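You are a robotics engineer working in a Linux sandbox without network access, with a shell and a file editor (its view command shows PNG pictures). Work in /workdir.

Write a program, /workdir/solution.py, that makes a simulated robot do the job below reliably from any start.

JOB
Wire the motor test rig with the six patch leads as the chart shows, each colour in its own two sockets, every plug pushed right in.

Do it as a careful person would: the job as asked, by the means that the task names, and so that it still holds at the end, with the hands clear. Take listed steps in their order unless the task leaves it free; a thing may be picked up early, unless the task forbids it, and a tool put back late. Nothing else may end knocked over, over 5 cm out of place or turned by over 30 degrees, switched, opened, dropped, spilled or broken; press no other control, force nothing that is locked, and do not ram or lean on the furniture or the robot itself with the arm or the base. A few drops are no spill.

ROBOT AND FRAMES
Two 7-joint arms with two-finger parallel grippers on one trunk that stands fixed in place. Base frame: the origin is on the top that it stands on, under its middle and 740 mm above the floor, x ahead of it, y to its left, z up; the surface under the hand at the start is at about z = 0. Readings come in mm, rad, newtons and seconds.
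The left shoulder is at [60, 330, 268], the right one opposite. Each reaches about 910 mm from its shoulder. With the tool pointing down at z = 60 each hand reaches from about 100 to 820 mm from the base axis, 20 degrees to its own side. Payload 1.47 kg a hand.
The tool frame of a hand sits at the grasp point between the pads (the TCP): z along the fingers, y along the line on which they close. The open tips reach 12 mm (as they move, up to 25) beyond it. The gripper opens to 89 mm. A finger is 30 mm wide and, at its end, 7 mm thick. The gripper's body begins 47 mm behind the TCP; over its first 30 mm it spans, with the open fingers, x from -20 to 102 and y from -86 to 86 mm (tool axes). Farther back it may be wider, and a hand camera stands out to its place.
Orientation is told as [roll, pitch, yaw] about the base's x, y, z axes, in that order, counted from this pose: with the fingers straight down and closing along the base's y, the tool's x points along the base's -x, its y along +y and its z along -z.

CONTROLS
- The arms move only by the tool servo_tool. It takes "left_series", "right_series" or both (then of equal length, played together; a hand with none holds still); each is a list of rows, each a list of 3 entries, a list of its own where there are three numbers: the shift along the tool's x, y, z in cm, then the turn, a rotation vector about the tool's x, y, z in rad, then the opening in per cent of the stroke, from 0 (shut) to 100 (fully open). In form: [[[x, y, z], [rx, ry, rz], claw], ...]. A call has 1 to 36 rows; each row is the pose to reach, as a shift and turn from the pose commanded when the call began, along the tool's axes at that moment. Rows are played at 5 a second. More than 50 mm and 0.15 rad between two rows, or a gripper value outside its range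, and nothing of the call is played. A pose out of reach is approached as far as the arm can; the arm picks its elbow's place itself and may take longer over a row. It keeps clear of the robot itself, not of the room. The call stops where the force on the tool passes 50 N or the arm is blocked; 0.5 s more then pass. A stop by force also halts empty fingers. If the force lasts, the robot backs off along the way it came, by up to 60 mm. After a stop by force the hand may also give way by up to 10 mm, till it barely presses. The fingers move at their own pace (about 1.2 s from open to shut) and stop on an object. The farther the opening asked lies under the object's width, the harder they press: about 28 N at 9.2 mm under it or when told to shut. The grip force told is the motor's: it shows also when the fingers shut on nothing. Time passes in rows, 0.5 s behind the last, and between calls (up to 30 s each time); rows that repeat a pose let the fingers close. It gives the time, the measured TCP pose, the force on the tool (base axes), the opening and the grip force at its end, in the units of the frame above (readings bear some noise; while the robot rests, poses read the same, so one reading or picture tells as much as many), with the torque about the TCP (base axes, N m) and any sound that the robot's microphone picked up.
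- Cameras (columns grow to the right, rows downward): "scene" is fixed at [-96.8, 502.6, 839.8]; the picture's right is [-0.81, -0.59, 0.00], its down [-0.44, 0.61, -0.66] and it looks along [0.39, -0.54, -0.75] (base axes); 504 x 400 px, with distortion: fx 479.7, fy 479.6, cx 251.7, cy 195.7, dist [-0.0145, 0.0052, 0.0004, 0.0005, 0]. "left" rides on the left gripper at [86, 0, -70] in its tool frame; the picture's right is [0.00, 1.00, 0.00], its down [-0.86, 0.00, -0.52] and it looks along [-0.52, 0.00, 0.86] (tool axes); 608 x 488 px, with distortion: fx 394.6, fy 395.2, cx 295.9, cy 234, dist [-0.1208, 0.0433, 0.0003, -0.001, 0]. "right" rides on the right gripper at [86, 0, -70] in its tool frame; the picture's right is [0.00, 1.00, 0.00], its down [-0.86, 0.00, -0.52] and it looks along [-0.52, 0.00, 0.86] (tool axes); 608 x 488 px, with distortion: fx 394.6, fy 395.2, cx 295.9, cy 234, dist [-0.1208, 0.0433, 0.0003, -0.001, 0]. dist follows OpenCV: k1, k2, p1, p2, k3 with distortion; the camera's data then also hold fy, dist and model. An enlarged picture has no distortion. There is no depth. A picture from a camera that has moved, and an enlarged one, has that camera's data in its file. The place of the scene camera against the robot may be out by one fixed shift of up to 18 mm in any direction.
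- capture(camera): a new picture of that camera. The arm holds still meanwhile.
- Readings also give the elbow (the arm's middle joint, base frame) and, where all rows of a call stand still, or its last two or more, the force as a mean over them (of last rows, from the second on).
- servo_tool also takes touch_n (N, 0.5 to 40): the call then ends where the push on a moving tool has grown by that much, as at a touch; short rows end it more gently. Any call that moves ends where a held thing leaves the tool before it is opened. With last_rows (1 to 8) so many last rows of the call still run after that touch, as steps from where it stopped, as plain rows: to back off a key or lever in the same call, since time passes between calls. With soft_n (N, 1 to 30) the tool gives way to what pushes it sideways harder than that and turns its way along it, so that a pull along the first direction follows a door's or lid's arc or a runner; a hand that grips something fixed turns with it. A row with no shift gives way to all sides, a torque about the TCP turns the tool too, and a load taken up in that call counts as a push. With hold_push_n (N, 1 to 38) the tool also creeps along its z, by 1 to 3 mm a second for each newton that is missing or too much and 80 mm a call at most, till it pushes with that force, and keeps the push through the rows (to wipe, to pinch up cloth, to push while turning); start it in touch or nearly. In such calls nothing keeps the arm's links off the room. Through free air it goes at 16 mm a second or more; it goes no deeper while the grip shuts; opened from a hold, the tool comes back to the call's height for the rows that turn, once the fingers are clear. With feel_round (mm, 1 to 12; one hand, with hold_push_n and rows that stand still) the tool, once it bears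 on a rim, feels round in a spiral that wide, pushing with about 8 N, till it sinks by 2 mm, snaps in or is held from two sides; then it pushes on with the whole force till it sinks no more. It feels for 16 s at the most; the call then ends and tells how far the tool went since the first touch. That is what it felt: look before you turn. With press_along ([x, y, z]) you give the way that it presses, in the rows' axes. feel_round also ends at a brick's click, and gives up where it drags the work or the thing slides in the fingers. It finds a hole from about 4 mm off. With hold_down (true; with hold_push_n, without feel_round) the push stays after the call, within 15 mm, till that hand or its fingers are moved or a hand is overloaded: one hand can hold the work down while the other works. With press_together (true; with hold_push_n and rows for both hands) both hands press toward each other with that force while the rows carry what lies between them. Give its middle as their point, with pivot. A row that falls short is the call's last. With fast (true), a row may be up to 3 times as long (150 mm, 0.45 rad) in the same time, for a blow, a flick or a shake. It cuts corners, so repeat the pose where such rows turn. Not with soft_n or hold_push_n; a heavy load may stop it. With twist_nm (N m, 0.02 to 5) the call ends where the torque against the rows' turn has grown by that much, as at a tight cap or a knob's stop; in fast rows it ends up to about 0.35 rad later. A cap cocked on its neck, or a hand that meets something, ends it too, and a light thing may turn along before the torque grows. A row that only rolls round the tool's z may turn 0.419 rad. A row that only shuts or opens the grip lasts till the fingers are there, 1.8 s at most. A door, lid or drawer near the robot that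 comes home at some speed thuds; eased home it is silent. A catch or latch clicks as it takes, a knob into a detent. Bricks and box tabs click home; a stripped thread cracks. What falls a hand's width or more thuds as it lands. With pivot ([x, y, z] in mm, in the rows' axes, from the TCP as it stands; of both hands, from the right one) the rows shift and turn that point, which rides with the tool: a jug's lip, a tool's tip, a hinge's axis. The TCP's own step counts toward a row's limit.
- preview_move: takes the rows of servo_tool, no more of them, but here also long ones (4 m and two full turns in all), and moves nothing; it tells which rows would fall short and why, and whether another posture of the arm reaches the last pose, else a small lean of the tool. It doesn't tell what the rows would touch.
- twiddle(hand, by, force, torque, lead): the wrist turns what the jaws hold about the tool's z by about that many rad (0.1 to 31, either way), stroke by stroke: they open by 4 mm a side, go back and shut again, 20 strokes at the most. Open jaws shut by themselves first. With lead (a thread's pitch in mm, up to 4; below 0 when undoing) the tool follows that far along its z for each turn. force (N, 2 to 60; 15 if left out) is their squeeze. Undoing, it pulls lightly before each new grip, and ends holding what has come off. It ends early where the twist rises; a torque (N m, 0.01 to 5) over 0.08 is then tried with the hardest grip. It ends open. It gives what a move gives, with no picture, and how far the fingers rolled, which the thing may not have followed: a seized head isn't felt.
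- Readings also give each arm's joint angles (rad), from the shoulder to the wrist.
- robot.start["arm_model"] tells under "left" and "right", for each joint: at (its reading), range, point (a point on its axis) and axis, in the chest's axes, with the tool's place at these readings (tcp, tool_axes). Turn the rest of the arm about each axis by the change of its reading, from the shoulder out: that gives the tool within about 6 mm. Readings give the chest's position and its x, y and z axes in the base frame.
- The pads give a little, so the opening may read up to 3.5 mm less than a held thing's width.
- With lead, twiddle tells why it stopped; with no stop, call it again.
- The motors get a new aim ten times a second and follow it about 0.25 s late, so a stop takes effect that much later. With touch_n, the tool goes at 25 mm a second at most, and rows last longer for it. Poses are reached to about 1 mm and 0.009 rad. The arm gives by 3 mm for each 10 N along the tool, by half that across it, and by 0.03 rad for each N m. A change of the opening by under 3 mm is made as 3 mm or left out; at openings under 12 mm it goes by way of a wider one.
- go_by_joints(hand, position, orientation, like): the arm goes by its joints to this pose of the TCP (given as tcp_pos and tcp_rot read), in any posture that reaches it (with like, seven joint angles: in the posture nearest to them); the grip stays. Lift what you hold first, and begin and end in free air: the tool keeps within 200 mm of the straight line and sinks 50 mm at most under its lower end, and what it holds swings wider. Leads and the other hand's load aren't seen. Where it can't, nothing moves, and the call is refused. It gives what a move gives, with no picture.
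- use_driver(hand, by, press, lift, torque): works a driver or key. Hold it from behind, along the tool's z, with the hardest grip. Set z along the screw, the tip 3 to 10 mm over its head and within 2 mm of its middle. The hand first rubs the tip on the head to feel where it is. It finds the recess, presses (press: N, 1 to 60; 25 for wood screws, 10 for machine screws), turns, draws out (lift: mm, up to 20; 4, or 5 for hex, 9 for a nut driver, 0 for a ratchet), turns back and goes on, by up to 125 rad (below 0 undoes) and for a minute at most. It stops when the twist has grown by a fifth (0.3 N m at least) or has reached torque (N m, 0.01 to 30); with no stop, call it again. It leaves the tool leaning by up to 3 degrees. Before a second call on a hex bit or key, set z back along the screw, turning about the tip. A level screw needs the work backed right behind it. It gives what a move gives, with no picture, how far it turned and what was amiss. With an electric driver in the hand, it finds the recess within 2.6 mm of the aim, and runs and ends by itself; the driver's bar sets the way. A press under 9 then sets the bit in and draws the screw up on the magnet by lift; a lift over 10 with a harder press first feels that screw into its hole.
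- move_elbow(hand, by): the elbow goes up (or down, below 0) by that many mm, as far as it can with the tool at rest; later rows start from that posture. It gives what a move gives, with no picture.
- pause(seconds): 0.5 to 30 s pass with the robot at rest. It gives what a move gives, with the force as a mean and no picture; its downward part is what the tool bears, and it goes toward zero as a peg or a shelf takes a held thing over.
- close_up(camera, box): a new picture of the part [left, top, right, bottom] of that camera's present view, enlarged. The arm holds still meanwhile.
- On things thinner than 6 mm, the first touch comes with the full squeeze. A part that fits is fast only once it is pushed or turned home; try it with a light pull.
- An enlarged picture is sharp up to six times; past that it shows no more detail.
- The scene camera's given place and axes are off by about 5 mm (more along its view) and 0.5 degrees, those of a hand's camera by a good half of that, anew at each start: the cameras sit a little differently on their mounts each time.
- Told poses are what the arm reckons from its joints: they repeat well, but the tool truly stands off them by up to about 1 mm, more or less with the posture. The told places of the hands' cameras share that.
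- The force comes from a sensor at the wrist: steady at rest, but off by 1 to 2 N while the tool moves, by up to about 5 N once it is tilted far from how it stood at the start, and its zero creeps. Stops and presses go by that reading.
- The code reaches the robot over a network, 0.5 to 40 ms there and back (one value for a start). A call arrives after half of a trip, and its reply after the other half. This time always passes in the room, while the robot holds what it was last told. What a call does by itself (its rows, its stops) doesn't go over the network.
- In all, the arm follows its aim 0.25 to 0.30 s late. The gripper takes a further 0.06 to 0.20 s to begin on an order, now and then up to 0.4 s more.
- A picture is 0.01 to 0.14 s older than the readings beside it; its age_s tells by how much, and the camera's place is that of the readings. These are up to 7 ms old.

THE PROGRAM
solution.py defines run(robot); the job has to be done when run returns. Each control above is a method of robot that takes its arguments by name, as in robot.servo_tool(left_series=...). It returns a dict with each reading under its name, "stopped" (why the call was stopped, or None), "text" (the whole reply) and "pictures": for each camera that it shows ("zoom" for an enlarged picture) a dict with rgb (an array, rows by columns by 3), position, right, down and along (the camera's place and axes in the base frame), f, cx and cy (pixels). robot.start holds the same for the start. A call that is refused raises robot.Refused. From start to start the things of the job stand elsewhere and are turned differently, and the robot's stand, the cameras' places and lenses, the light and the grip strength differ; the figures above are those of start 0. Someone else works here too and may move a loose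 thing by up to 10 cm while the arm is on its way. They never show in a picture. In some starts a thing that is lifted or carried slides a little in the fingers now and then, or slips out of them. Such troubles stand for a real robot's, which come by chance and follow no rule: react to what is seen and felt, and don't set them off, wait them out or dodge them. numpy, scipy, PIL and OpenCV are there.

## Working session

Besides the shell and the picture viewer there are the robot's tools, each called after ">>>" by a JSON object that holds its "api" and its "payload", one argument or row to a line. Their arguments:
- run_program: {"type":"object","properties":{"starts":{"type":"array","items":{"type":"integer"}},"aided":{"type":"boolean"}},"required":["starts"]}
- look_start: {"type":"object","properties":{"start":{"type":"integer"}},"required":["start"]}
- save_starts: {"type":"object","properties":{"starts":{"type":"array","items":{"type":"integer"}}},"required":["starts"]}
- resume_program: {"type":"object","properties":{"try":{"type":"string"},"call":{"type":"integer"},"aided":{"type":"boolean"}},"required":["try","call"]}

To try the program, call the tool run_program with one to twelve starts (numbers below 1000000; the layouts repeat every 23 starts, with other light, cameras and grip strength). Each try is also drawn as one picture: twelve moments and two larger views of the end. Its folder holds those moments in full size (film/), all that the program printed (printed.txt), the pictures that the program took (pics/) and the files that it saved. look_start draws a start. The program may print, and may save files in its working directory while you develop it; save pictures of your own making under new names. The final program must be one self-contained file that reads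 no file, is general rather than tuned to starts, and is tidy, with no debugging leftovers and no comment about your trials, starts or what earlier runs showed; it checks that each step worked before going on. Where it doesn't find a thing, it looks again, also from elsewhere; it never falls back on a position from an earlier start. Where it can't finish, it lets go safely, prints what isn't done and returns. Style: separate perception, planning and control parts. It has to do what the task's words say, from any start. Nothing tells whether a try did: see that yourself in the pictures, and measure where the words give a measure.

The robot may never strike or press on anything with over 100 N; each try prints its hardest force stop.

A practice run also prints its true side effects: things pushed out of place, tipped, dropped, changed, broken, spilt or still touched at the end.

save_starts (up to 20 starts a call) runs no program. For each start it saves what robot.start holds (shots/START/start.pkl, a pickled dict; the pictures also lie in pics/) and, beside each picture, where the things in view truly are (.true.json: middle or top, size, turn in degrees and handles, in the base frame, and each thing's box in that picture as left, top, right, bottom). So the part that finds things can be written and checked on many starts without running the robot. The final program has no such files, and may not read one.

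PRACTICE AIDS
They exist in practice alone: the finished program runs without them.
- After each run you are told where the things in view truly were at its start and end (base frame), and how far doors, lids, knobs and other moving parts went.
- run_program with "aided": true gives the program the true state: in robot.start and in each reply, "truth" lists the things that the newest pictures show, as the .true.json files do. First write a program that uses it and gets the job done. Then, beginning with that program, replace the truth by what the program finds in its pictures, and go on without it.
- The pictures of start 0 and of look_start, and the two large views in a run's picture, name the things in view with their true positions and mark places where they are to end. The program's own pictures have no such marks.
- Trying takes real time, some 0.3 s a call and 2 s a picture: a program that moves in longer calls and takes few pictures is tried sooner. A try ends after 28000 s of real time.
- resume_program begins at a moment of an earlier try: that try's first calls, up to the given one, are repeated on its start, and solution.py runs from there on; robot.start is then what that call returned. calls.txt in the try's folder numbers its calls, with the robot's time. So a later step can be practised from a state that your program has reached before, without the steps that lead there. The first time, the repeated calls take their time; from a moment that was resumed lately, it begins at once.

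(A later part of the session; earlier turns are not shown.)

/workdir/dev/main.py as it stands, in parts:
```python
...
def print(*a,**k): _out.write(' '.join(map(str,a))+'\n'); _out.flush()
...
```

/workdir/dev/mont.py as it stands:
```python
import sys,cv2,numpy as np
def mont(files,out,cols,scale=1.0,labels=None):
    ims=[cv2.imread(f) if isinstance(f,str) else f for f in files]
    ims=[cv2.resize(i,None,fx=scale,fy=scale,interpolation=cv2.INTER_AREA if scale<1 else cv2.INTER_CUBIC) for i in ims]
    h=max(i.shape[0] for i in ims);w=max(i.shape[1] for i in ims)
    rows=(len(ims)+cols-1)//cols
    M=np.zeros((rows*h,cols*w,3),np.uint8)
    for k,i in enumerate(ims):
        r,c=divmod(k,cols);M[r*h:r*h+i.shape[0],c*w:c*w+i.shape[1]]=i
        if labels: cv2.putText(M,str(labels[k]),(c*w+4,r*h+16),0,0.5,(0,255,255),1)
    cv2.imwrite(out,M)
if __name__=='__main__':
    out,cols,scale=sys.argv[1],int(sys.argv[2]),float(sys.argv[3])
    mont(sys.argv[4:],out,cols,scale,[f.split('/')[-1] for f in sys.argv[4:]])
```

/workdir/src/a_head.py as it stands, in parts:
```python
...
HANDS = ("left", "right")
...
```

View /workdir/view/a.png

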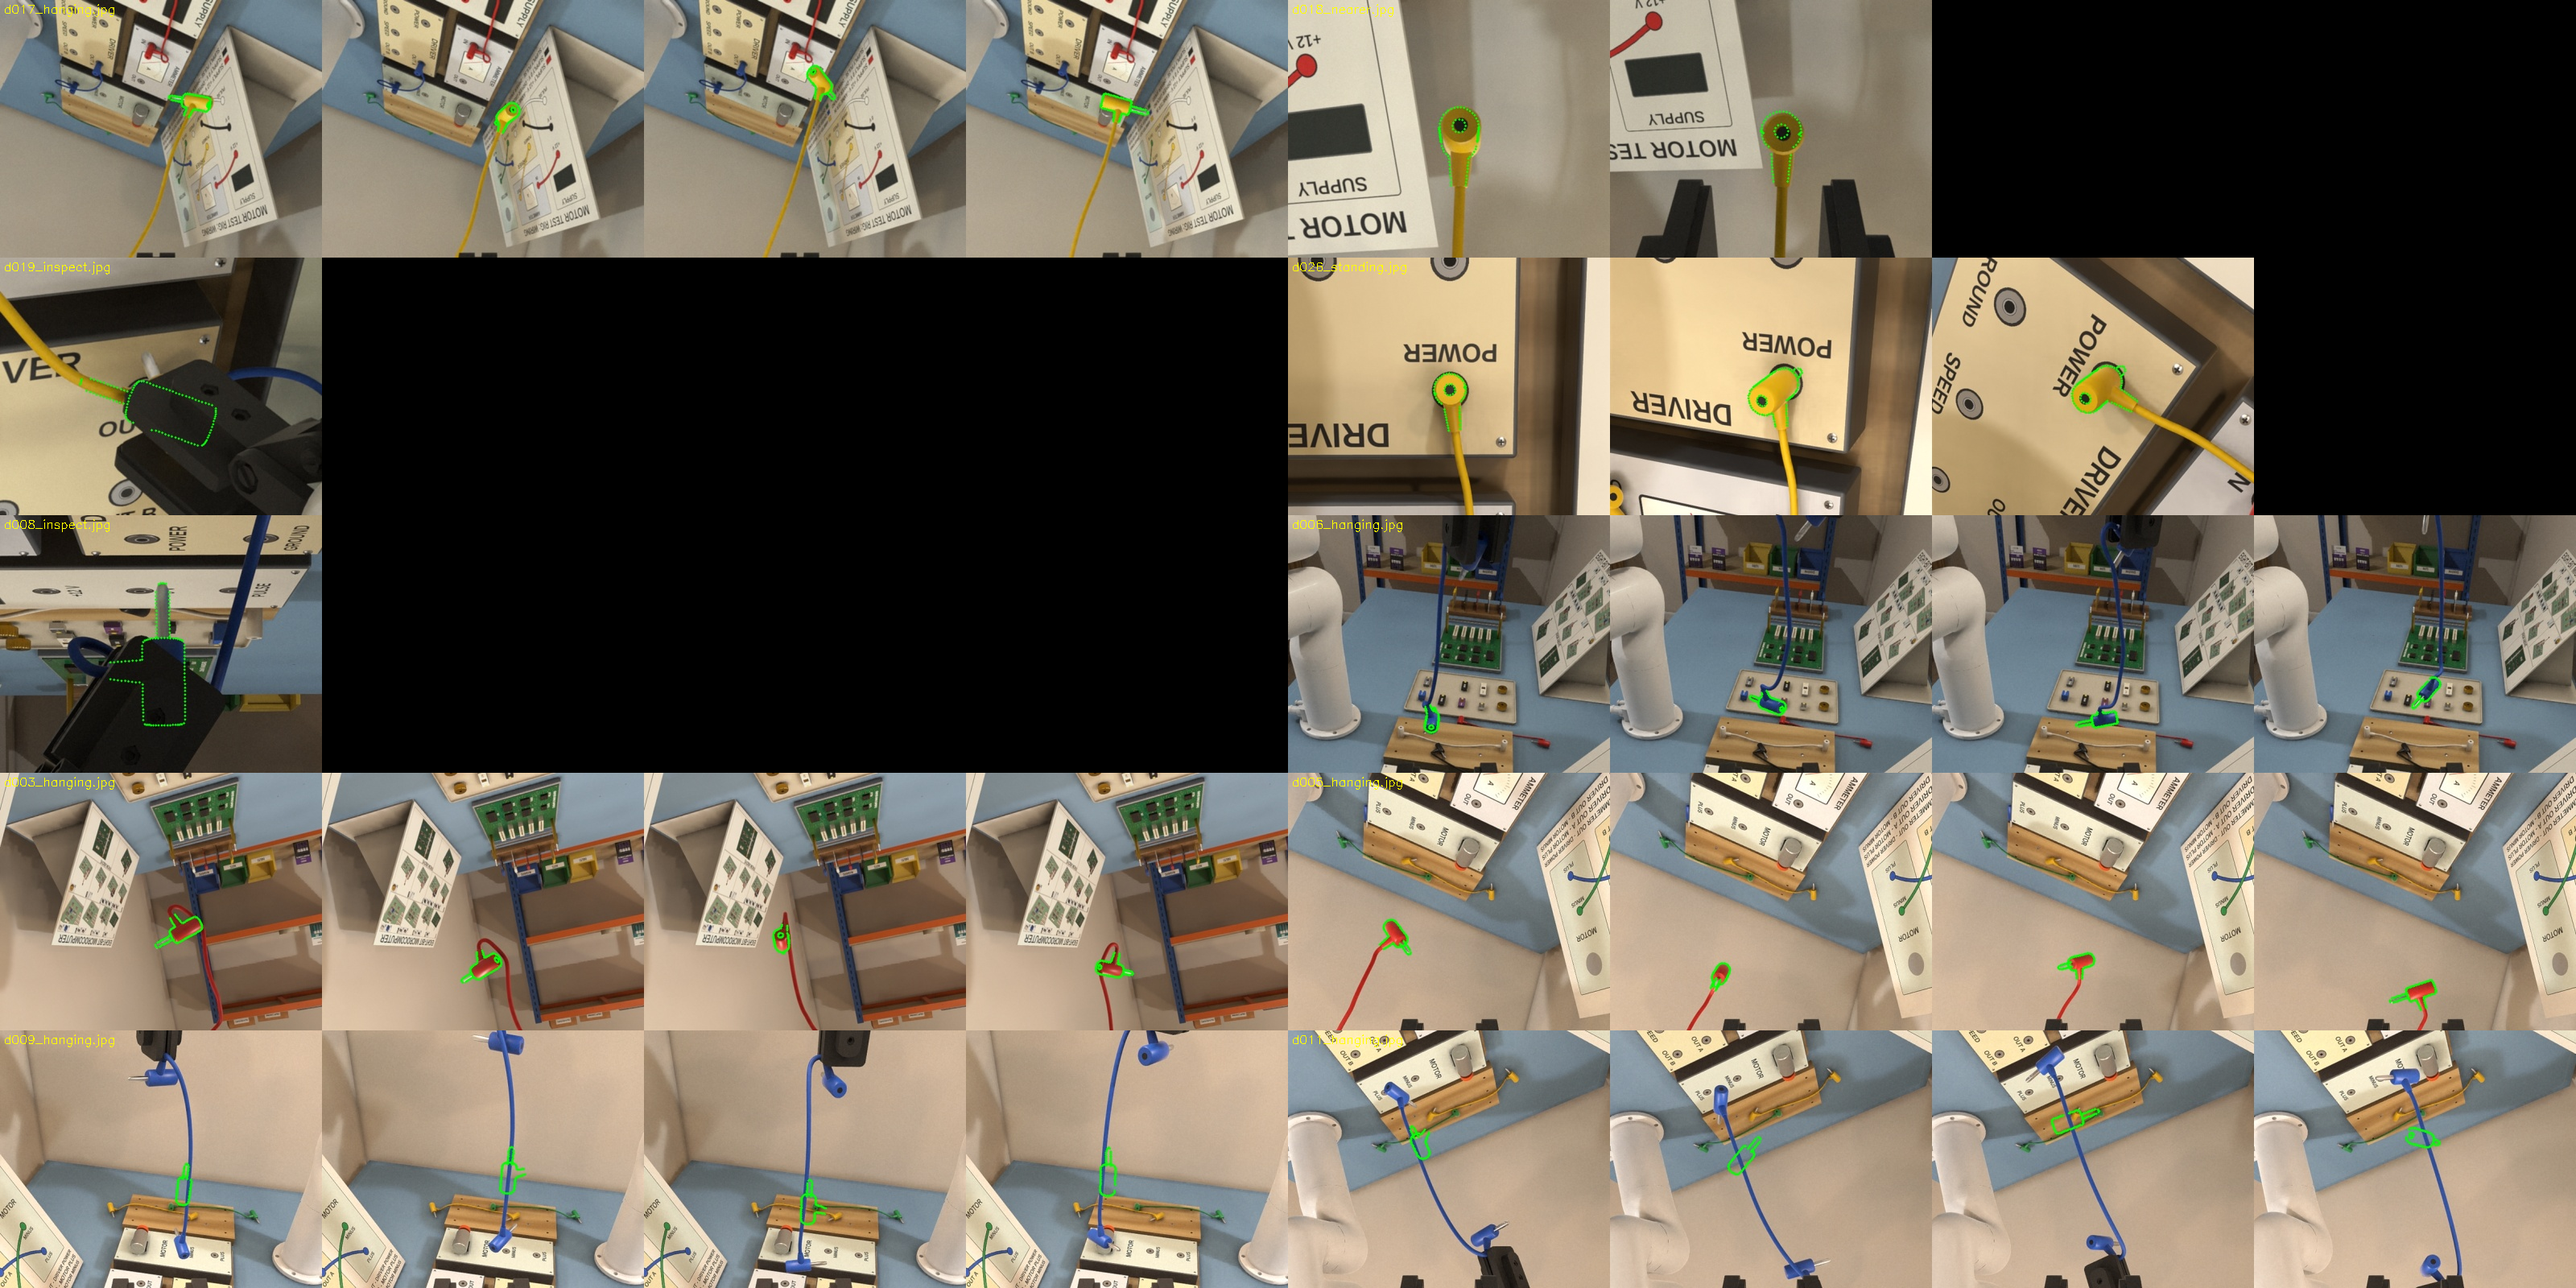

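```bash
cd /workdir/dev; cat > tr.py <<'E'
from dbg import *
d='/workdir/runs/'+sys.argv[1]; col=sys.argv[2]; a,b=map(int,sys.argv[3:5])
log=pickle.load(open(d+'/log.pkl','rb'))
for i in range(a,b+1):
    n,kw,o=log[i]
    if isinstance(o,str) or n in('close_up','capture'): continue
    s=''
    for h in HANDS:
        if h+'_series' in kw: s+=' %s %s %s F%s'%(h[0],np.round(o[h+'_tcp_pos']).astype(int),np.round(o[h+'_tcp_rot'],1),np.round(o[h+'_ft_force']).astype(int))
    if s: print(i,s,'|',*['%s y%d t%d'%(np.array(t['centre']).astype(int),t['yaw'],t['tilt']) if 'banana' in t['name'] else 'mid%s'%np.array(t['centre']).astype(int) for t in o.get('truth',[]) if t['name'].startswith(col)])
E
python3 tr.py 037_start36 blue 172 262 | awk 'NR<16 || NR>30' | cut -c1-200 | head -48; python3 tr.py 037_start39 yellow 414 472 | awk 'NR<16 || NR>36'| cut -c1-200
```

```text
173  l [377  82 470] [-0.   0.  -2.8] F[0 0 0] | mid[366  60 386] [369  78 445] y-158 t36 [356  56 298] y-130 t77
174  l [397  66 450] [-0.  -0.   2.3] F[ 0  0 -1] | mid[373  65 367] [391  71 426] y135 t36 [367  71 279] y160 t76
177  r [418 -69 312] [-1.  -1.2  3. ] F[0 0 0] | mid[374  65 367] [391  71 426] y135 t36 [367  72 279] y161 t76
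178  r [418 -70 312] [-1.  -1.2  2.9] F[0 0 0] | mid[374  65 367] [391  71 426] y135 t36 [367  72 279] y161 t76
180  r [391   4 295] [-1.  -1.2  3. ] F[0 1 0] | mid[374  65 367] [391  71 426] y135 t36 [367  72 279] y161 t76
182  r [374  49 287] [-0.9 -1.2  2.8] F[0 0 0] | mid[374  65 367] [391  71 426] y135 t36 [367  72 279] y161 t76
183  r [374  49 287] [-0.9 -1.2  2.8] F[0 0 0] | mid[373  65 367] [391  71 426] y135 t36 [367  71 279] y160 t76
184  l [437 131 395] [ 0.3 -0.3 -3.1] F[1 0 0] r [374  49 287] [-0.9 -1.2  2.8] F[0 0 0] | mid[398  78 346] [423 122 375] y165 t53 [367  71 279] y160 t76
185  l [419 125 258] [ 0.  -0.8 -2.2] F[2 1 1] r [351   2 256] [-0.6 -1.1  2.6] F[0 0 0] | mid[387  45 269] [405 106 248] y-137 t83 [344  24 246] y144 t71
186  l [376  43 184] [-0.1 -0.9 -2. ] F[2 1 1] r [309 -69 207] [ 0.1 -0.6  1.7] F[0 1 0] | mid[349 -30 200] [362  21 175] y-71 t87 [304 -58 186] y96 t36
187  l [335 -40 128] [-0.1 -0.9 -2. ] F[2 1 1] r [ 266 -139  150] [0.  0.  1.3] F[0 0 0] | mid[ 312 -108  137] [321 -62 119] y-68 t87 [ 265 -142  125] y73 t1
188  l [323 -64 111] [-0.1 -0.9 -2. ] F[2 1 1] r [ 253 -163  134] [0.  0.  1.3] F[0 0 0] | mid[ 299 -132  121] [309 -85 102] y-76 t87 [ 252 -165  109] y73 t1
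189  r [ 254 -163   92] [0.  0.  1.3] F[0 0 0] | mid[ 301 -130   98] [309 -85 102] y-76 t87 [ 253 -166   68] y73 t1
190  r [ 254 -163   80] [-0.   0.   1.3] F[1 0 0] | mid[ 301 -128   92] [309 -85 102] y-76 t87 [ 253 -165   56] y73 t1
191  r [ 254 -163   79] [0.  0.  1.3] F[ 0 -2  2] | mid[ 301 -128   91] [309 -85 102] y-76 t87 [ 253 -165   55] y73 t1
208  r [ 253 -169   94] [-0. -0.  1.] F[-2 -1 16] | mid[ 301 -129   88] [309 -85 102] y-76 t87 [ 253 -165   50] y74 t1
209  r [ 252 -169   90] [-0. -0.  1.] F[ 1 -1 10] | mid[ 300 -129   87] [309 -85 102] y-76 t87 [ 253 -165   46] y74 t0
210  r [ 251 -171   90] [-0. -0.  1.] F[1 2 2] | mid[ 300 -129   87] [309 -85 102] y-76 t87 [ 253 -165   46] y74 t1
211  r [ 251 -171   90] [-0. -0.  1.] F[0 0 3] | mid[ 300 -129   87] [309 -85 102] y-76 t87 [ 253 -165   46] y74 t1
212  r [ 251 -171   90] [-0. -0.  1.] F[0 0 1] | mid[ 300 -129   87] [309 -85 102] y-76 t87 [ 253 -165   46] y74 t0
213  r [ 251 -170   90] [-0. -0.  1.] F[-2 -2  8] | mid[ 301 -129   87] [309 -85 102] y-76 t87 [ 253 -165   46] y74 t1
214  r [ 251 -170   90] [-0. -0.  1.] F[-4 -2 15] | mid[ 301 -129   87] [309 -85 102] y-76 t87 [ 253 -165   46] y74 t1
215  r [ 249 -172   90] [-0. -0.  1.] F[2 1 2] | mid[ 300 -129   87] [309 -85 102] y-76 t87 [ 253 -165   46] y73 t1
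216  r [ 249 -172   90] [-0. -0.  1.] F[ 0 -1  1] | mid[ 300 -129   87] [309 -85 102] y-76 t87 [ 253 -165   46] y73 t0
217  r [ 249 -172  221] [-0. -0.  1.] F[0 0 0] | mid[ 300 -129   87] [309 -85 102] y-76 t87 [ 253 -165   46] y73 t0
220  l [304 -94 135] [0.5 0.1 1.7] F[1 0 0] | mid[ 275 -124  104] [291 -91 113] y82 t40 [ 253 -165   46] y73 t0
221  l [299 -92 121] [-0.   0.6 -0.8] F[-1 -5 -4] | mid[283 -99  89] [292 -88  96] y-44 t1 [ 253 -165   46] y73 t1
222  l [301 -87 132] [-0.   0.6 -0.3] F[ 0 -6 -7] | mid[280 -98  96] [293 -86 107] y-15 t1 [ 253 -165   46] y73 t1
227  l [303 -81 116] [-0.   0.6 -0.8] F[ -5 -18 -12] | mid[287 -90  86] [297 -77  92] y-44 t1 [ 253 -164   46] y72 t3
228  l [299 -96 133] [-0.   0.6 -0.8] F[ -2  -9 -10] | mid[ 283 -101   98] [292 -91 109] y-44 t0 [ 253 -165   49] y72 t1
229  l [ 294 -105  141] [ 0.   0.6 -0.8] F[-1 -5 -8] | mid[ 280 -107  104] [ 288 -100  117] y-44 t1 [ 253 -165   49] y72 t0
230  l [300 -91 124] [-0.   0.6 -0.8] F[-1 -6 -5] | mid[284 -98  91] [293 -86  99] y-44 t0 [ 253 -165   49] y72 t1
231  l [302 -86 135] [-0.   0.6 -0.3] F[-1 -7 -8] | mid[280 -97  99] [294 -85 110] y-15 t1 [ 253 -165   49] y73 t1
236  l [304 -80 117] [-0.   0.6 -0.8] F[ -5 -18 -11] | mid[287 -89  87] [298 -75  93] y-43 t1 [ 253 -164   49] y72 t3
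237  l [298 -96 134] [-0.   0.6 -0.8] F[-2 -8 -8] | mid[ 283 -101   99] [292 -91 110] y-44 t0 [ 253 -165   49] y72 t2
238  l [ 294 -105  142] [ 0.   0.6 -0.8] F[-1 -4 -6] | mid[ 280 -108  104] [ 288 -100  117] y-44 t0 [ 253 -165   49] y72 t0
239  l [300 -91 123] [ 0.   0.6 -0.8] F[-1 -4 -4] | mid[284 -98  91] [294 -86  99] y-44 t0 [ 253 -165   49] y73 t1
240  l [303 -85 134] [-0.   0.6 -0.3] F[ 0 -5 -6] | mid[281 -97  98] [295 -84 109] y-15 t0 [ 253 -165   49] y73 t1
245  l [303 -80 117] [-0.   0.6 -0.8] F[ -5 -16 -10] | mid[287 -89  87] [297 -75  92] y-44 t1 [ 253 -164   49] y73 t3
246  l [298 -96 134] [-0.   0.6 -0.8] F[-1 -6 -7] | mid[ 283 -102   99] [292 -91 109] y-44 t0 [ 253 -165   50] y72 t2
247  l [ 294 -105  142] [ 0.   0.6 -0.8] F[ 0 -3 -5] | mid[ 279 -108  104] [ 287 -100  117] y-44 t0 [ 253 -165   50] y73 t1
248  l [300 -91 124] [ 0.   0.6 -0.8] F[ 0 -3 -3] | mid[284 -98  91] [294 -86  99] y-44 t1 [ 253 -165   50] y73 t1
249  l [303 -86 135] [ 0.   0.6 -0.3] F[ 0 -4 -5] | mid[281 -97  99] [295 -85 110] y-15 t0 [ 253 -165   50] y73 t1
254  l [307 -74 117] [ 0.   0.6 -0.8] F[ 1  1 -1] | mid[275 -60  83] [301 -69  93] y-44 t0 [210 -68  29] y43 t47
255  l [308 -75  91] [ 0.   0.6 -0.8] F[ 1  1 -1] | mid[273 -61  62] [302 -70  66] y-44 t0 [202 -70  18] y44 t43
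256  l [307 -74  80] [-0.   0.6 -0.8] F[ 1  0 -3] | mid[273 -61  56] [301 -70  55] y-44 t0 [202 -70  18] y44 t44
257  l [307 -75  80] [-0.   0.6 -0.8] F[0 4 2] | mid[273 -61  56] [301 -70  55] y-44 t0 [202 -70  18] y44 t44
258  l [308 -74  78] [-0.   0.6 -0.8] F[0 3 2] | mid[273 -61  55] [301 -70  54] y-44 t0 [202 -70  18] y44 t44
414  r [403 -47 491] [-0.   0.   0.2] F[ 0  1 -1] | mid[370 -28 381] [365 -17 281] y-42 t81
415  r [405 -91 492] [ 0. -0.  0.] F[ 0  1 -1] | mid[375 -65 382] [370 -54 282] y-46 t80
419  l [263 -31 376] [-0.  -0.8 -0.3] F[0 0 0] | mid[375 -70 381] [372 -66 281] y-28 t82
420  l [262 -31 377] [-0.  -0.8 -0.3] F[0 0 0] | mid[375 -70 381] [372 -66 281] y-28 t82
422  l [319 -52 322] [-0.  -0.8 -0.3] F[0 0 0] | mid[375 -70 381] [372 -66 281] y-28 t82
424  l [354 -60 291] [ 0.  -0.8 -0.3] F[0 0 0] | mid[375 -70 381] [372 -66 281] y-28 t82
425  l [354 -60 291] [ 0.  -0.8 -0.3] F[0 0 0] | mid[375 -69 381] [372 -66 281] y-29 t82
426  l [354 -60 291] [ 0.  -0.8 -0.3] F[0 0 0] r [ 386 -174  425] [ 0.3  0.3 -0.7] F[ 0  1 -1] | mid[375 -87 365] [372 -66 281] y-29 t82
427  l [331 -90 260] [-0.1 -0.7 -0.3] F[0 0 0] r [ 342 -242  277] [ 0.1  0.8 -1.4] F[ 0  1 -1] | mid[ 364 -144  287] [348 -96 249] y-13 t77
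428  l [ 299 -142  208] [-0.2 -0.1 -0. ] F[0 0 0] r [ 296 -290  204] [ 0.   0.9 -1.6] F[ 0  1 -1] | mid[ 335 -194  209] [ 306 -147  188] y6 t39
429  l [ 271 -194  150] [0.  0.6 0.3] F[0 0 0] r [ 254 -342  145] [ 0.   0.9 -1.6] F[ 0  1 -1] | mid[ 296 -244  135] [ 265 -196  129] y13 t0
430  l [ 257 -210  132] [0.  0.6 0.3] F[0 0 0] r [ 241 -357  130] [-0.   0.9 -1.6] F[ 0  1 -1] | mid[ 284 -259  118] [ 251 -212  112] y13 t1
431  l [ 259 -210   90] [-0.   0.6  0.3] F[0 0 0] | mid[ 282 -259   99] [ 253 -212   70] y13 t0
432  l [ 258 -210   77] [0.  0.6 0.3] F[0 0 1] | mid[ 280 -260   93] [ 252 -212   57] y13 t0
433  l [ 258 -210   77] [0.  0.6 0.3] F[-1  0  4] | mid[ 280 -260   93] [ 252 -212   57] y13 t0
456  l [ 248 -210   91] [-0.  -0.  -0.5] F[ 0 -2  5] | mid[ 278 -259   88] [ 252 -212   46] y13 t1
457  l [ 248 -210   91] [ 0.  -0.  -0.5] F[ 0 -2  2] | mid[ 278 -259   88] [ 252 -212   46] y13 t1
458  l [ 248 -210   91] [ 0.  -0.  -0.5] F[0 0 3] | mid[ 278 -260   88] [ 252 -212   46] y13 t0
459  l [ 248 -210   91] [ 0.  -0.  -0.5] F[ 0 -1  1] | mid[ 278 -260   88] [ 252 -212   46] y13 t0
460  l [ 248 -210  221] [ 0.  -0.  -0.5] F[0 0 0] | mid[ 278 -260   88] [ 252 -212   46] y13 t0
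463  r [ 271 -301  140] [ 0.   0.6 -1.6] F[ 0  1 -1] | mid[ 303 -230   84] [ 252 -212   46] y13 t0
464  r [ 308 -293  127] [-0.   0.4 -1.6] F[ 0  1 -1] | mid[ 320 -223   66] [ 252 -212   46] y13 t0
465  r [ 306 -293  138] [-0.   0.4 -1.6] F[ 0  1 -1] | mid[ 319 -224   73] [ 252 -212   46] y13 t0
472  r [ 329 -340  109] [-0.   0.4 -1.6] F[ 0 11 -3] | mid[ 322 -243   66] [ 331 -332   80] y68 t5 [ 252 -212   46] y12 t2
```

```bash
cd /workdir; wc -l src/*.py; ls dev; ls runs | tail -20
```

```text
   135 src/a_head.py
    51 src/a_station.py
    58 src/b_view.py
   137 src/c_rig.py
   264 src/d_plug.py
   207 src/e_leads.py
    81 src/e_tangle.py
    56 src/e_zhang.py
    82 src/f_chart.py
   219 src/g_arm.py
   113 src/h_moves.py
   194 src/i_grasp.py
   218 src/j_carry.py
   257 src/j_pair.py
   133 src/k_control.py
   131 src/l_cell.py
   141 src/m_lookout.py
   226 src/n_handwork.py
   417 src/o_job.py
  3120 total
base.py
blk.py
cal9.pkl
calls.py
ctx.py
dbg.py
e1.py
e10.py
e11.py
e12.py
e13.py
e14.py
e15.py
e16.py
e17.py
e18.py
e19.py
e2.py
e20.py
e3.py
e4.py
e5.py
e6.py
e7.py
e8.py
e9.py
ed.py
fd.py
first.py
gb3.py
gb4.py
gb5.py
gb6.py
gb7.py
gbj.pkl
gbj.py
gbj2.py
gbj3.py
gbj4.py
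gbj5.py
h2.py
hist.py
hung.pkl
kin.py
layouts.pkl
lim.py
main.py
mk.sh
mont.py
nb.py
nb2.py
old_fit_held.py
p1.py
p2.py
p3.py
pin.py
pin2.py
r1.py
r2.py
rec.py
replay.py
rigs.pkl
seqs.pkl
sf.py
sf2.py
show.py
show.sh
srv.pkl
srv.py
stops.py
t.py
t2.py
t3.py
t4.py
taut.py
taut2.py
ten.py
tr.py
u.py
x.py
y.py
034_start3
034_start4
034_start5
034_start9
035_start2
035_start4
035_start5
036_start5
037_start25
037_start29
037_start30
037_start31
037_start35
037_start36
037_start39
037_start40
037_start42
037_start44
037_start45
037_start46
```

```bash
cd /workdir; cat src/o_job.py
```

```text
# ======================================================================
# The job
# ======================================================================

STANDING_SCORE = 0.45
MOST_STEPS, MOST_TRIES, MOST_AIRS, MOST_PRESSES = 400, 14, 14, 5
HANGING_LOOKS = ((0.0, 0), (0.7, 40), (-0.5, 0), (0.3, 60), (-0.2, 20))  # from how far aside, and how much higher up
PREFERRED_ORDER = ("red", "blue", "green", "yellow", "black", "white")


class Seat:
    """A plug in a socket, and what is known of it."""

    def __init__(self, plug):
        self.plug = plug
        self.home = self.stuck = self.checked = False
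        self.presses = self.looks = 0


class Job:
    """Knows what is in the sockets and in the hands, and chooses each next step by that."""

    def __init__(self, cell, wiring):
        self.cell, self.wiring = cell, wiring
        self.arms, self.work, self.lookout = cell.arms, Handwork(cell), Lookout(cell)
        self.seats = {}
        self.errand, self.airs = None, 0  # the lead in the hands, and how many steps have been taken with it
        self.tries, self.tried_grasps = dict.fromkeys(COLOURS, 0), []
        self.faults = {name: [] for name in SOCKETS}  # the boot headings with which a plug didn't go home
        self.undoing = []  # the sockets whose plugs are to come out and be laid down

    @property
    def plugs(self):
        return {name: seat.plug for name, seat in self.seats.items()}

    def colour_of(self, name):
        return next(colour for colour, names in self.wiring.items() if name in names)

    def partner_of(self, name):
        return next(other for other in self.wiring[self.colour_of(name)] if other != name)

    # ---- picking a lead up

    def next_colour(self, fresh):
        """Of the leads that are still loose: one that lies on the rig, else one that lies uppermost."""
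        lookout = self.lookout

        def rank(colour):
            return (4 * sum(lower == colour and upper in fresh for upper, lower in lookout.crossings)
                    + 3 * (2 - sum(plug.score > SURE_SCORE for plug in lookout.plugs[colour]))
                    - 12 * within(BOARD, self.cell.rig.to_local(lookout.hints[colour])).any()
                    - 3 * sum(len(self.faults[name]) for name in self.wiring[colour])
                    + 1.5 * self.tries[colour] + 0.5 * PREFERRED_ORDER.index(colour))

        likeliest = lookout.hints[min(fresh, key=rank)]
        group = [c for c in fresh if cKDTree(likeliest).query(lookout.hints[c])[0].min() < 230]
        lookout.search({c: [] for c in group}, 125.0)
        if not any(plug.score > SURE_SCORE for c in group for plug in lookout.plugs[c]):
            lookout.search({c: [] for c in group}, np.inf)
        return min(group, key=rank)

    def best_hand(self, place, plan):
        """The cheaper of the carries that `plan` makes for each hand; the second hand is asked only if need be."""
        best = None
        for penalty, hand in zip((0.0, 0.5), self.cell.hands_for(place)):
            if best is None or best.cost > GOOD_COST - 1:
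                if carry := plan(self.cell.room_for(hand), hand):
                    carry.cost += penalty
                    best = cheapest([best, carry])
        return best

    def with_failures(self, poses, costs):
        """The costs of grasps, raised for those like one that has been tried."""
        for tried in self.tried_grasps:
            costs = costs + 3.0 * ((np.linalg.norm(poses[:, :3] - tried[:3], axis=1) < 8)
                                   & (np.linalg.norm(frames_of(poses) - frames_of(tried), axis=(1, 2)) < 0.4))
        return costs

    def lift_by_plug(self, plug, clutter, far_end):
        rolled, roll = rolled_down(plug)
        poses, costs = plug_grasps(self.cell.room, rolled, clutter, self.errand.others + self.lookout.others(plug))
        debug("grasps", costs[:3], round(np.degrees(roll)))
        if len(poses) == 0:
            return None
        costs = self.with_failures(poses, costs) + 4.0 * roll ** 2
        lift = self.best_hand(plug.origin, lambda room, hand: plan_lift(room, hand, self.errand, rolled, poses, costs, far_end))
        if lift:
            lift.plug, lift.top, lift.opening = plug, -4, OPENING
            lift.hold = Hold.of_plug(rolled.seen_from(lift.route[0]))
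        return lift

    def lift_by_pinch(self, plug, clutter, far_end):
        room, others, options = self.cell.room, self.errand.others + self.lookout.others(plug), []
        for place, way, width, cost in pinch_places(clutter, self.errand.colour, plug):
            poses, costs = pinches(room, clutter, plug, others, place, way, width)
            if len(poses):
                options.append((place, width, poses, self.with_failures(poses, costs) + cost))
        for place, width, poses, costs in sorted(options, key=lambda option: option[3].min())[:7]:
            if lift := self.best_hand(place, lambda room, hand: plan_pinch(room, hand, place, poses, costs, far_end)):
                on_cable = width == 2 * CABLE_RADIUS
                anchor = place + 20 * unit(place - plug.origin) if on_cable else plug.boot_end + 15 * plug.boot
                widths = PLUG_WIDTHS if width > BODY_RADIUS else CABLE_WIDTHS
                lift.hold = Hold(*in_tool(lift.route[:1], np.array([place, anchor]))[0], widths, hang=HANG - 40 * on_cable)
                lift.plug, lift.top, lift.opening = None if on_cable else plug, -1, pinch_opening(width)
                return lift
        return None

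    def begin(self, colour):
        self.tries[colour] += 1
        self.airs = 0
        for seat in self.seats.values():
            seat.checked = False
        self.errand = Errand(self.cell.rig, colour, self.wiring[colour], self.plugs, self.faults)

    def grasp(self, lift):
        colour, hand = self.errand.colour, lift.hand
        debug("lift", colour, hand, "plug" if lift.hold.plug else "pinch" if lift.plug else "cable", round(lift.cost, 1), lift.route[0])
        self.tried_grasps.append(lift.route[0])
        self.work.come_above(lift, lift.opening, 40.0)
        drift = self.work.drift(hand, colour, lift.plug) if lift.plug else np.zeros(3)
        self.work.take(hand, shifted(lift.route[0], drift), lift.hold)
        self.lookout.forget(colour)

    def pick_up(self, colour):
        """Takes a loose lead by a plug, or else by its cable, and holds it up."""
        self.begin(colour)
        seen, measured, best = self.lookout.plugs[colour], [], None
        for rough in sorted(seen, key=lambda p: plug_grasps(self.cell.room, rolled_down(p)[0], None, [])[1].min(initial=5.0)):
            try:
                plug, clutter = self.lookout.measure(colour, rough)
            except Setback:
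                continue
            if plug.score > 0.3:
                measured.append((plug, clutter, next((p for p in seen if p is not rough), None)))
            if plug.score > SURE_SCORE - 0.05:
                best = cheapest([best, self.lift_by_plug(*measured[-1])])
            if best and best.cost < GOOD_COST - 1:
                break
        if best is None or best.cost > GOOD_COST:
            best = cheapest([best] + [self.lift_by_pinch(*sight) for sight in measured])
        if best is None:
            raise Setback(f"no way to take the {colour} lead")
        self.grasp(best)
        self.work.carry({best.hand: best.part(0, best.top)})

    def pull_out(self, name):
        """Takes a plug out of its socket again; if its partner is in none, the whole lead is held up by it."""
        colour, seat, partner = self.colour_of(name), self.seats[name], self.plugs.get(self.partner_of(name))
        self.begin(colour)
        if partner is None:
            self.lookout.hints[colour] = seat.plug.origin[None]
            self.lookout.search({colour: [seat.plug]}, 150.0)
        plug, clutter = self.lookout.measure_standing(colour, self.cell.rig.sockets[name])
        if plug.score < STANDING_SCORE:
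            self.press_home(name)
            raise Setback(f"the {colour} plug in {name} can't be made out")
        if partner:
            self.errand.serve_both(name)
        lift = self.lift_by_plug(plug, clutter, None if partner else next(iter(self.lookout.plugs[colour]), None))
        if lift is None:
            raise Setback(f"no way to take the {colour} plug out again")
        self.seats[name] = Seat(seat.plug)
        self.grasp(lift)
        del self.seats[name]
        if name in self.undoing:
            self.airs = MOST_AIRS
        self.work.carry({lift.hand: lift.part(0, 1 if partner else lift.top)})

    # ---- with a lead in the hands

    def carry_on(self, hand, corners):
        """Takes a hand with its lead along some corners, with the other arm out of the way."""
        self.cell.park(other_hand(hand))
        carry = cheapest(carries_on(self.cell.room, hand, self.arms.poses[hand], Line(corners)))
        if carry:
            self.work.carry({hand: carry.route[1:]})
        return carry is not None

    def hold_up(self, hand):
        """Brings a hand upright to where it holds a lead up: along a line, or else in another posture."""
        work, room, top = self.work, self.cell.room, top_place(hand)
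        place = work.place(hand)
        if np.linalg.norm(place - top) < 20 and np.linalg.norm(lean_and_twist(self.arms.poses[hand])[0]) < 0.05:
            return
        work.mind_lead(place, 60.0)
        if not self.carry_on(hand, [(place, 0, 1, 0), (aloft(place), 0.3, 0.5, 0), (top, 1, 0, 0)]):
            room.lead = None
            poses = pose_with(work.holds[hand].point, top, UPRIGHT[::3, 3:])
            joints = room.kinematics[hand].postures(poses, room.joints[hand])[0]
            self.cell.go_to_best(hand, joints, posture_costs(room, hand, joints) + 0.2 * joints[:, 6] ** 2)
            self.arms.wait(1.5)

    def catch_far_end(self, holder):
        """Holds the lead up with one hand, and takes the plug that hangs below with the other."""
        work, colour, hold = self.work, self.errand.colour, self.work.holds[holder]
        aside, shorter = HANGING_LOOKS[hold.looks]
        hold.looks += 1
        self.hold_up(holder)
        work.mind_lead(carried(self.arms.poses[holder], hold.anchor[None])[0], 75.0)
        plug, cable = self.lookout.measure_hanging(colour, holder, hold.anchor, hold.hang - shorter, aside)
        plan = plan_catch(self.cell.room, holder, self.arms.poses[holder], self.errand, plug, cable)
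        if plan is None:
            raise Setback(f"no way to take the hanging {colour} plug")
        offer, catch = plan
        debug("catch", round(catch.cost, 1), catch.route[0], "slant", round(np.degrees(np.arccos(np.clip(catch.held.pin[2], -1, 1)))), catch.held.boot)
        work.carry({holder: offer.route[1:]})
        work.mind_lead(offer.line.points[-1] + HANG * UP, 30.0)
        work.catch(catch, colour)
        hold.looks = 0

    def bring_in(self):
        """With both hands on a lead: brings it to the rig and sets one plug in, or else leaves it to one hand."""
        work, holds = self.work, self.work.holds
        weaker, surer = sorted(holds, key=lambda hand: -holds[hand].misses if holds[hand].plug else -np.inf)
        helds = {hand: hold.plug for hand, hold in holds.items()}
        fit = holds[weaker].plug and holds[weaker].misses < MOST_MISSES and not holds[surer].misses
        cost, descent = fit and plan_descent(self.cell.room, self.arms.poses, helds, self.errand, surer) or (np.inf, None)
        if cost < GOOD_COST + 1.5 + 1.0 * self.airs:
            work.carry({hand: carry.part(0, STEPS[-1]) for hand, carry in descent.items()})
            self.set_in(surer, helds[surer], descent[surer].route[-1][5])
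            return
        plug = helds[surer].carried_to(self.arms.poses[surer])
        if release := plan_release(self.cell.room, weaker, self.arms.poses[weaker], work.place(weaker), plug):
            work.carry({weaker: release.route[1:]})
        work.let_go(weaker)

    def set_in(self, hand, held, yaw):
        name, socket = self.errand.names[hand], self.errand.sockets[hand]
        boot = heading(frames_of(np.r_[0, 0, 0, upright_angles(held.pin, yaw)]) @ held.boot)
        try:
            self.work.set_in(hand, held, socket, yaw)
        except Setback:
            if self.work.holds[hand].misses == MOST_MISSES:
                self.note_fault(name, boot)
            raise
        self.seats[name] = Seat(seated_plug(socket, boot))
        debug("IN", self.errand.colour, name)

    def set_second_in(self, hand):
        """Shows the plug to the other hand, whose plug is in its socket, and sets it in."""
        hold, partner = self.work.holds[hand], self.plugs[self.partner_of(self.errand.names[hand])]
        self.cell.park(other_hand(hand))
        finish = hold.misses < MOST_MISSES and plan_finish(self.cell.room, hand, self.arms.poses[hand], hold.plug, self.errand, partner)
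        if not finish:
            self.put_down()
            return
        self.work.carry({hand: finish.part(0, 2)})
        held, angles = self.work.inspect(hand, self.errand.colour), finish.route[-1][3:]
        self.work.carry({hand: pose_with(held.tip, self.errand.sockets[hand] + 30 * UP, angles)[None]})
        self.set_in(hand, held, angles[2])

    def put_down(self):
        """Gives up on the lead in the hands. It is laid on a rack, or beside its socket if one plug is in."""
        *others, hand = self.work.holds
        for other in others:
            self.work.let_go(other)
        rig, colour, place = self.cell.rig, self.errand.colour, self.work.place(hand)
        partner = next((self.plugs[name] for name in self.wiring[colour] if name in self.seats), None)
        racks = [rig.to_base([[35 + x, y, RACK_Z], [35 - x, y, RACK_Z]]) for y in (304, -304) for x in (60, -60)]
        try:
            if partner:
                nearer = 25 * level(heading(partner.origin - place))
                self.arms.move(hand, shifted(self.arms.poses[hand], nearer), 10.0, touch_n=8.0)
            else:
                self.work.mind_lead(place, 60.0)
                any(self.carry_on(hand, lay_corners(place, *ends)) for ends in racks[::int(side_of(hand))])
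        finally:
            self.lookout.hints[colour] = self.work.place(hand)[None]
            self.work.withdraw(hand)

    def go_on_in_the_air(self):
        hand = next(iter(self.work.holds))
        partner = self.partner_of(self.errand.names[hand])
        self.airs += 1
        if self.airs > MOST_AIRS or self.work.holds[hand].looks == len(HANGING_LOOKS):
            self.put_down()
        elif len(self.work.holds) == 2:
            self.bring_in()
        elif partner not in self.seats:
            self.catch_far_end(hand)
        elif self.seats[partner].presses == 0:
            self.press_home(partner)
        else:
            self.set_second_in(hand)

    # ---- with the plugs in their sockets

    def note_fault(self, name, boot):
        """A plug didn't go home, as when a cable lies under it. It is to be tried at another heading; every second time
        before its partner, with the cable held up; and every fourth time before the leads that run close by."""
        self.faults[name].append(boot)
        if len(self.faults[name]) % 2 == 0:
            self.undoing = [name]
        if len(self.faults[name]) % 4 == 0:
            self.undoing.append(self.partner_of(name))
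            for names in self.wiring.values():
                if set(names) <= set(self.seats):
                    course = cable_course(*(self.plugs[other] for other in names))
                    if np.linalg.norm(course - self.cell.rig.sockets[name], axis=1).min() < 45:
                        self.undoing += names

    def give_up_on(self, name):
        seat = self.seats[name]
        seat.home, seat.stuck = False, True
        self.note_fault(name, heading(seat.plug.boot))
        raise Setback(f"the {self.colour_of(name)} plug is not home in {name}")

    def press_home(self, name):
        """Presses on a plug with a free hand; that tells whether it is there, and whether it is home."""
        seat, top = self.seats[name], self.cell.rig.sockets[name] + SEATED_TOP * UP
        others = [plug for other, plug in self.plugs.items() if other != name]
        seat.presses += 1
        seat.stuck |= seat.presses > MOST_PRESSES
        if self.work.holds:
            touch = plan_touch(self.cell.room, other_hand(next(iter(self.work.holds))), top, others)
        else:
            touch = self.best_hand(top, lambda room, hand: plan_touch(room, hand, top, others))
        if touch is None or (self.work.holds and touch.cost > GOOD_COST):
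            raise Setback(f"no way to press the plug in {name}")
        proud = self.work.press(touch)
        if proud < NO_PLUG:
            del self.seats[name]
            self.lookout.hints[self.colour_of(name)] = top[None]
            raise Setback(f"there is no plug in {name}")
        if proud > HOME_SLACK:
            self.give_up_on(name)
        seat.home, seat.stuck = True, False
        debug("SEATED", name, sum(seat.home for seat in self.seats.values()))

    def look_at(self, name):
        """Looks whether a plug is still home. If it doesn't seem so, it is pressed and looked at once more."""
        seat = self.seats[name]
        seat.checked = True
        plug, _ = self.lookout.measure_standing(self.colour_of(name), self.cell.rig.sockets[name], 2 + seat.looks)
        seen, proud = plug.score > STANDING_SCORE, plug.origin[2] - PANEL_Z - BODY_FOOT > 1.3
        if seat.looks == 0 and (proud or not seen):
            seat.looks, seat.home, seat.checked = 1, False, False
        elif seen and proud:
            self.give_up_on(name)

    # ---- step by step

    def step(self):
        """Does the next thing; tells whether there was any left to do."""
        self.cell.room.lead = None
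        hopeful = [colour for colour in self.wiring if self.tries[colour] < MOST_TRIES]
        seats = {name: seat for name, seat in self.seats.items() if self.colour_of(name) in hopeful}
        self.undoing = [name for name in self.undoing if name in seats]
        if self.work.holds:
            self.go_on_in_the_air()
        elif self.undoing:
            self.pull_out(self.undoing[0])
        elif lone := [name for name in seats if self.partner_of(name) not in seats]:
            self.pull_out(lone[0])
        elif unpressed := [name for name, seat in self.seats.items() if not seat.home and not seat.stuck]:
            self.press_home(unpressed[0])
        elif stuck := [name for name, seat in seats.items() if seat.stuck]:
            self.pull_out(stuck[0])
        elif fresh := [colour for colour in hopeful if not set(self.wiring[colour]) & set(seats)]:
            self.pick_up(self.next_colour(fresh))
        elif unchecked := [name for name, seat in self.seats.items() if seat.home and not seat.checked]:
            self.look_at(min(unchecked, key=list(SOCKETS).index))
        else:
            return False
        return True

    def recover(self):
        """After a setback: notes what the hands have lost, and lifts the empty ones clear."""
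        for hand in self.work.slipped():
            self.lookout.hints[self.errand.colour] = self.work.place(hand)[None]
            del self.work.holds[hand]
        for hand in set(HANDS) - self.cell.parked - set(self.work.holds):
            with contextlib.suppress(Setback):
                self.work.withdraw(hand)

    def wire(self):
        for _ in range(MOST_STEPS):
            try:
                if not self.step():
                    return
            except Setback as setback:
                print("Setback:", setback)
                self.recover()

    def finish(self):
        """Lets go of what is still held, takes both hands away, and says what isn't done."""
        with contextlib.suppress(Setback):
            if self.work.holds:
                self.put_down()
        self.cell.room.lead = None
        self.cell.park_both()
        undone = [f"{colour} in {name}" for colour, names in self.wiring.items() for name in names
                  if name not in self.seats or not self.seats[name].home]
        print("Not plugged in: " + ", ".join(undone) if undone else "All six leads are plugged in as the chart shows.")


def set_up(robot):
    """Finds the rig, calibrates the arms by it and reads the chart; None if that doesn't work in a few goes."""
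    arms = Arms(robot)
    for _ in range(3):
        try:
            cell = Cell(arms)
            cell.calibrate()
            return Job(cell, cell.read_wiring())
        except Setback as setback:
            print("Setback:", setback)
    return None


def run(robot):
    job = set_up(robot)
    if job is None:
        print("Nothing is plugged in: the rig or its chart can't be made out.")
        return
    job.wire()
    job.finish()
```

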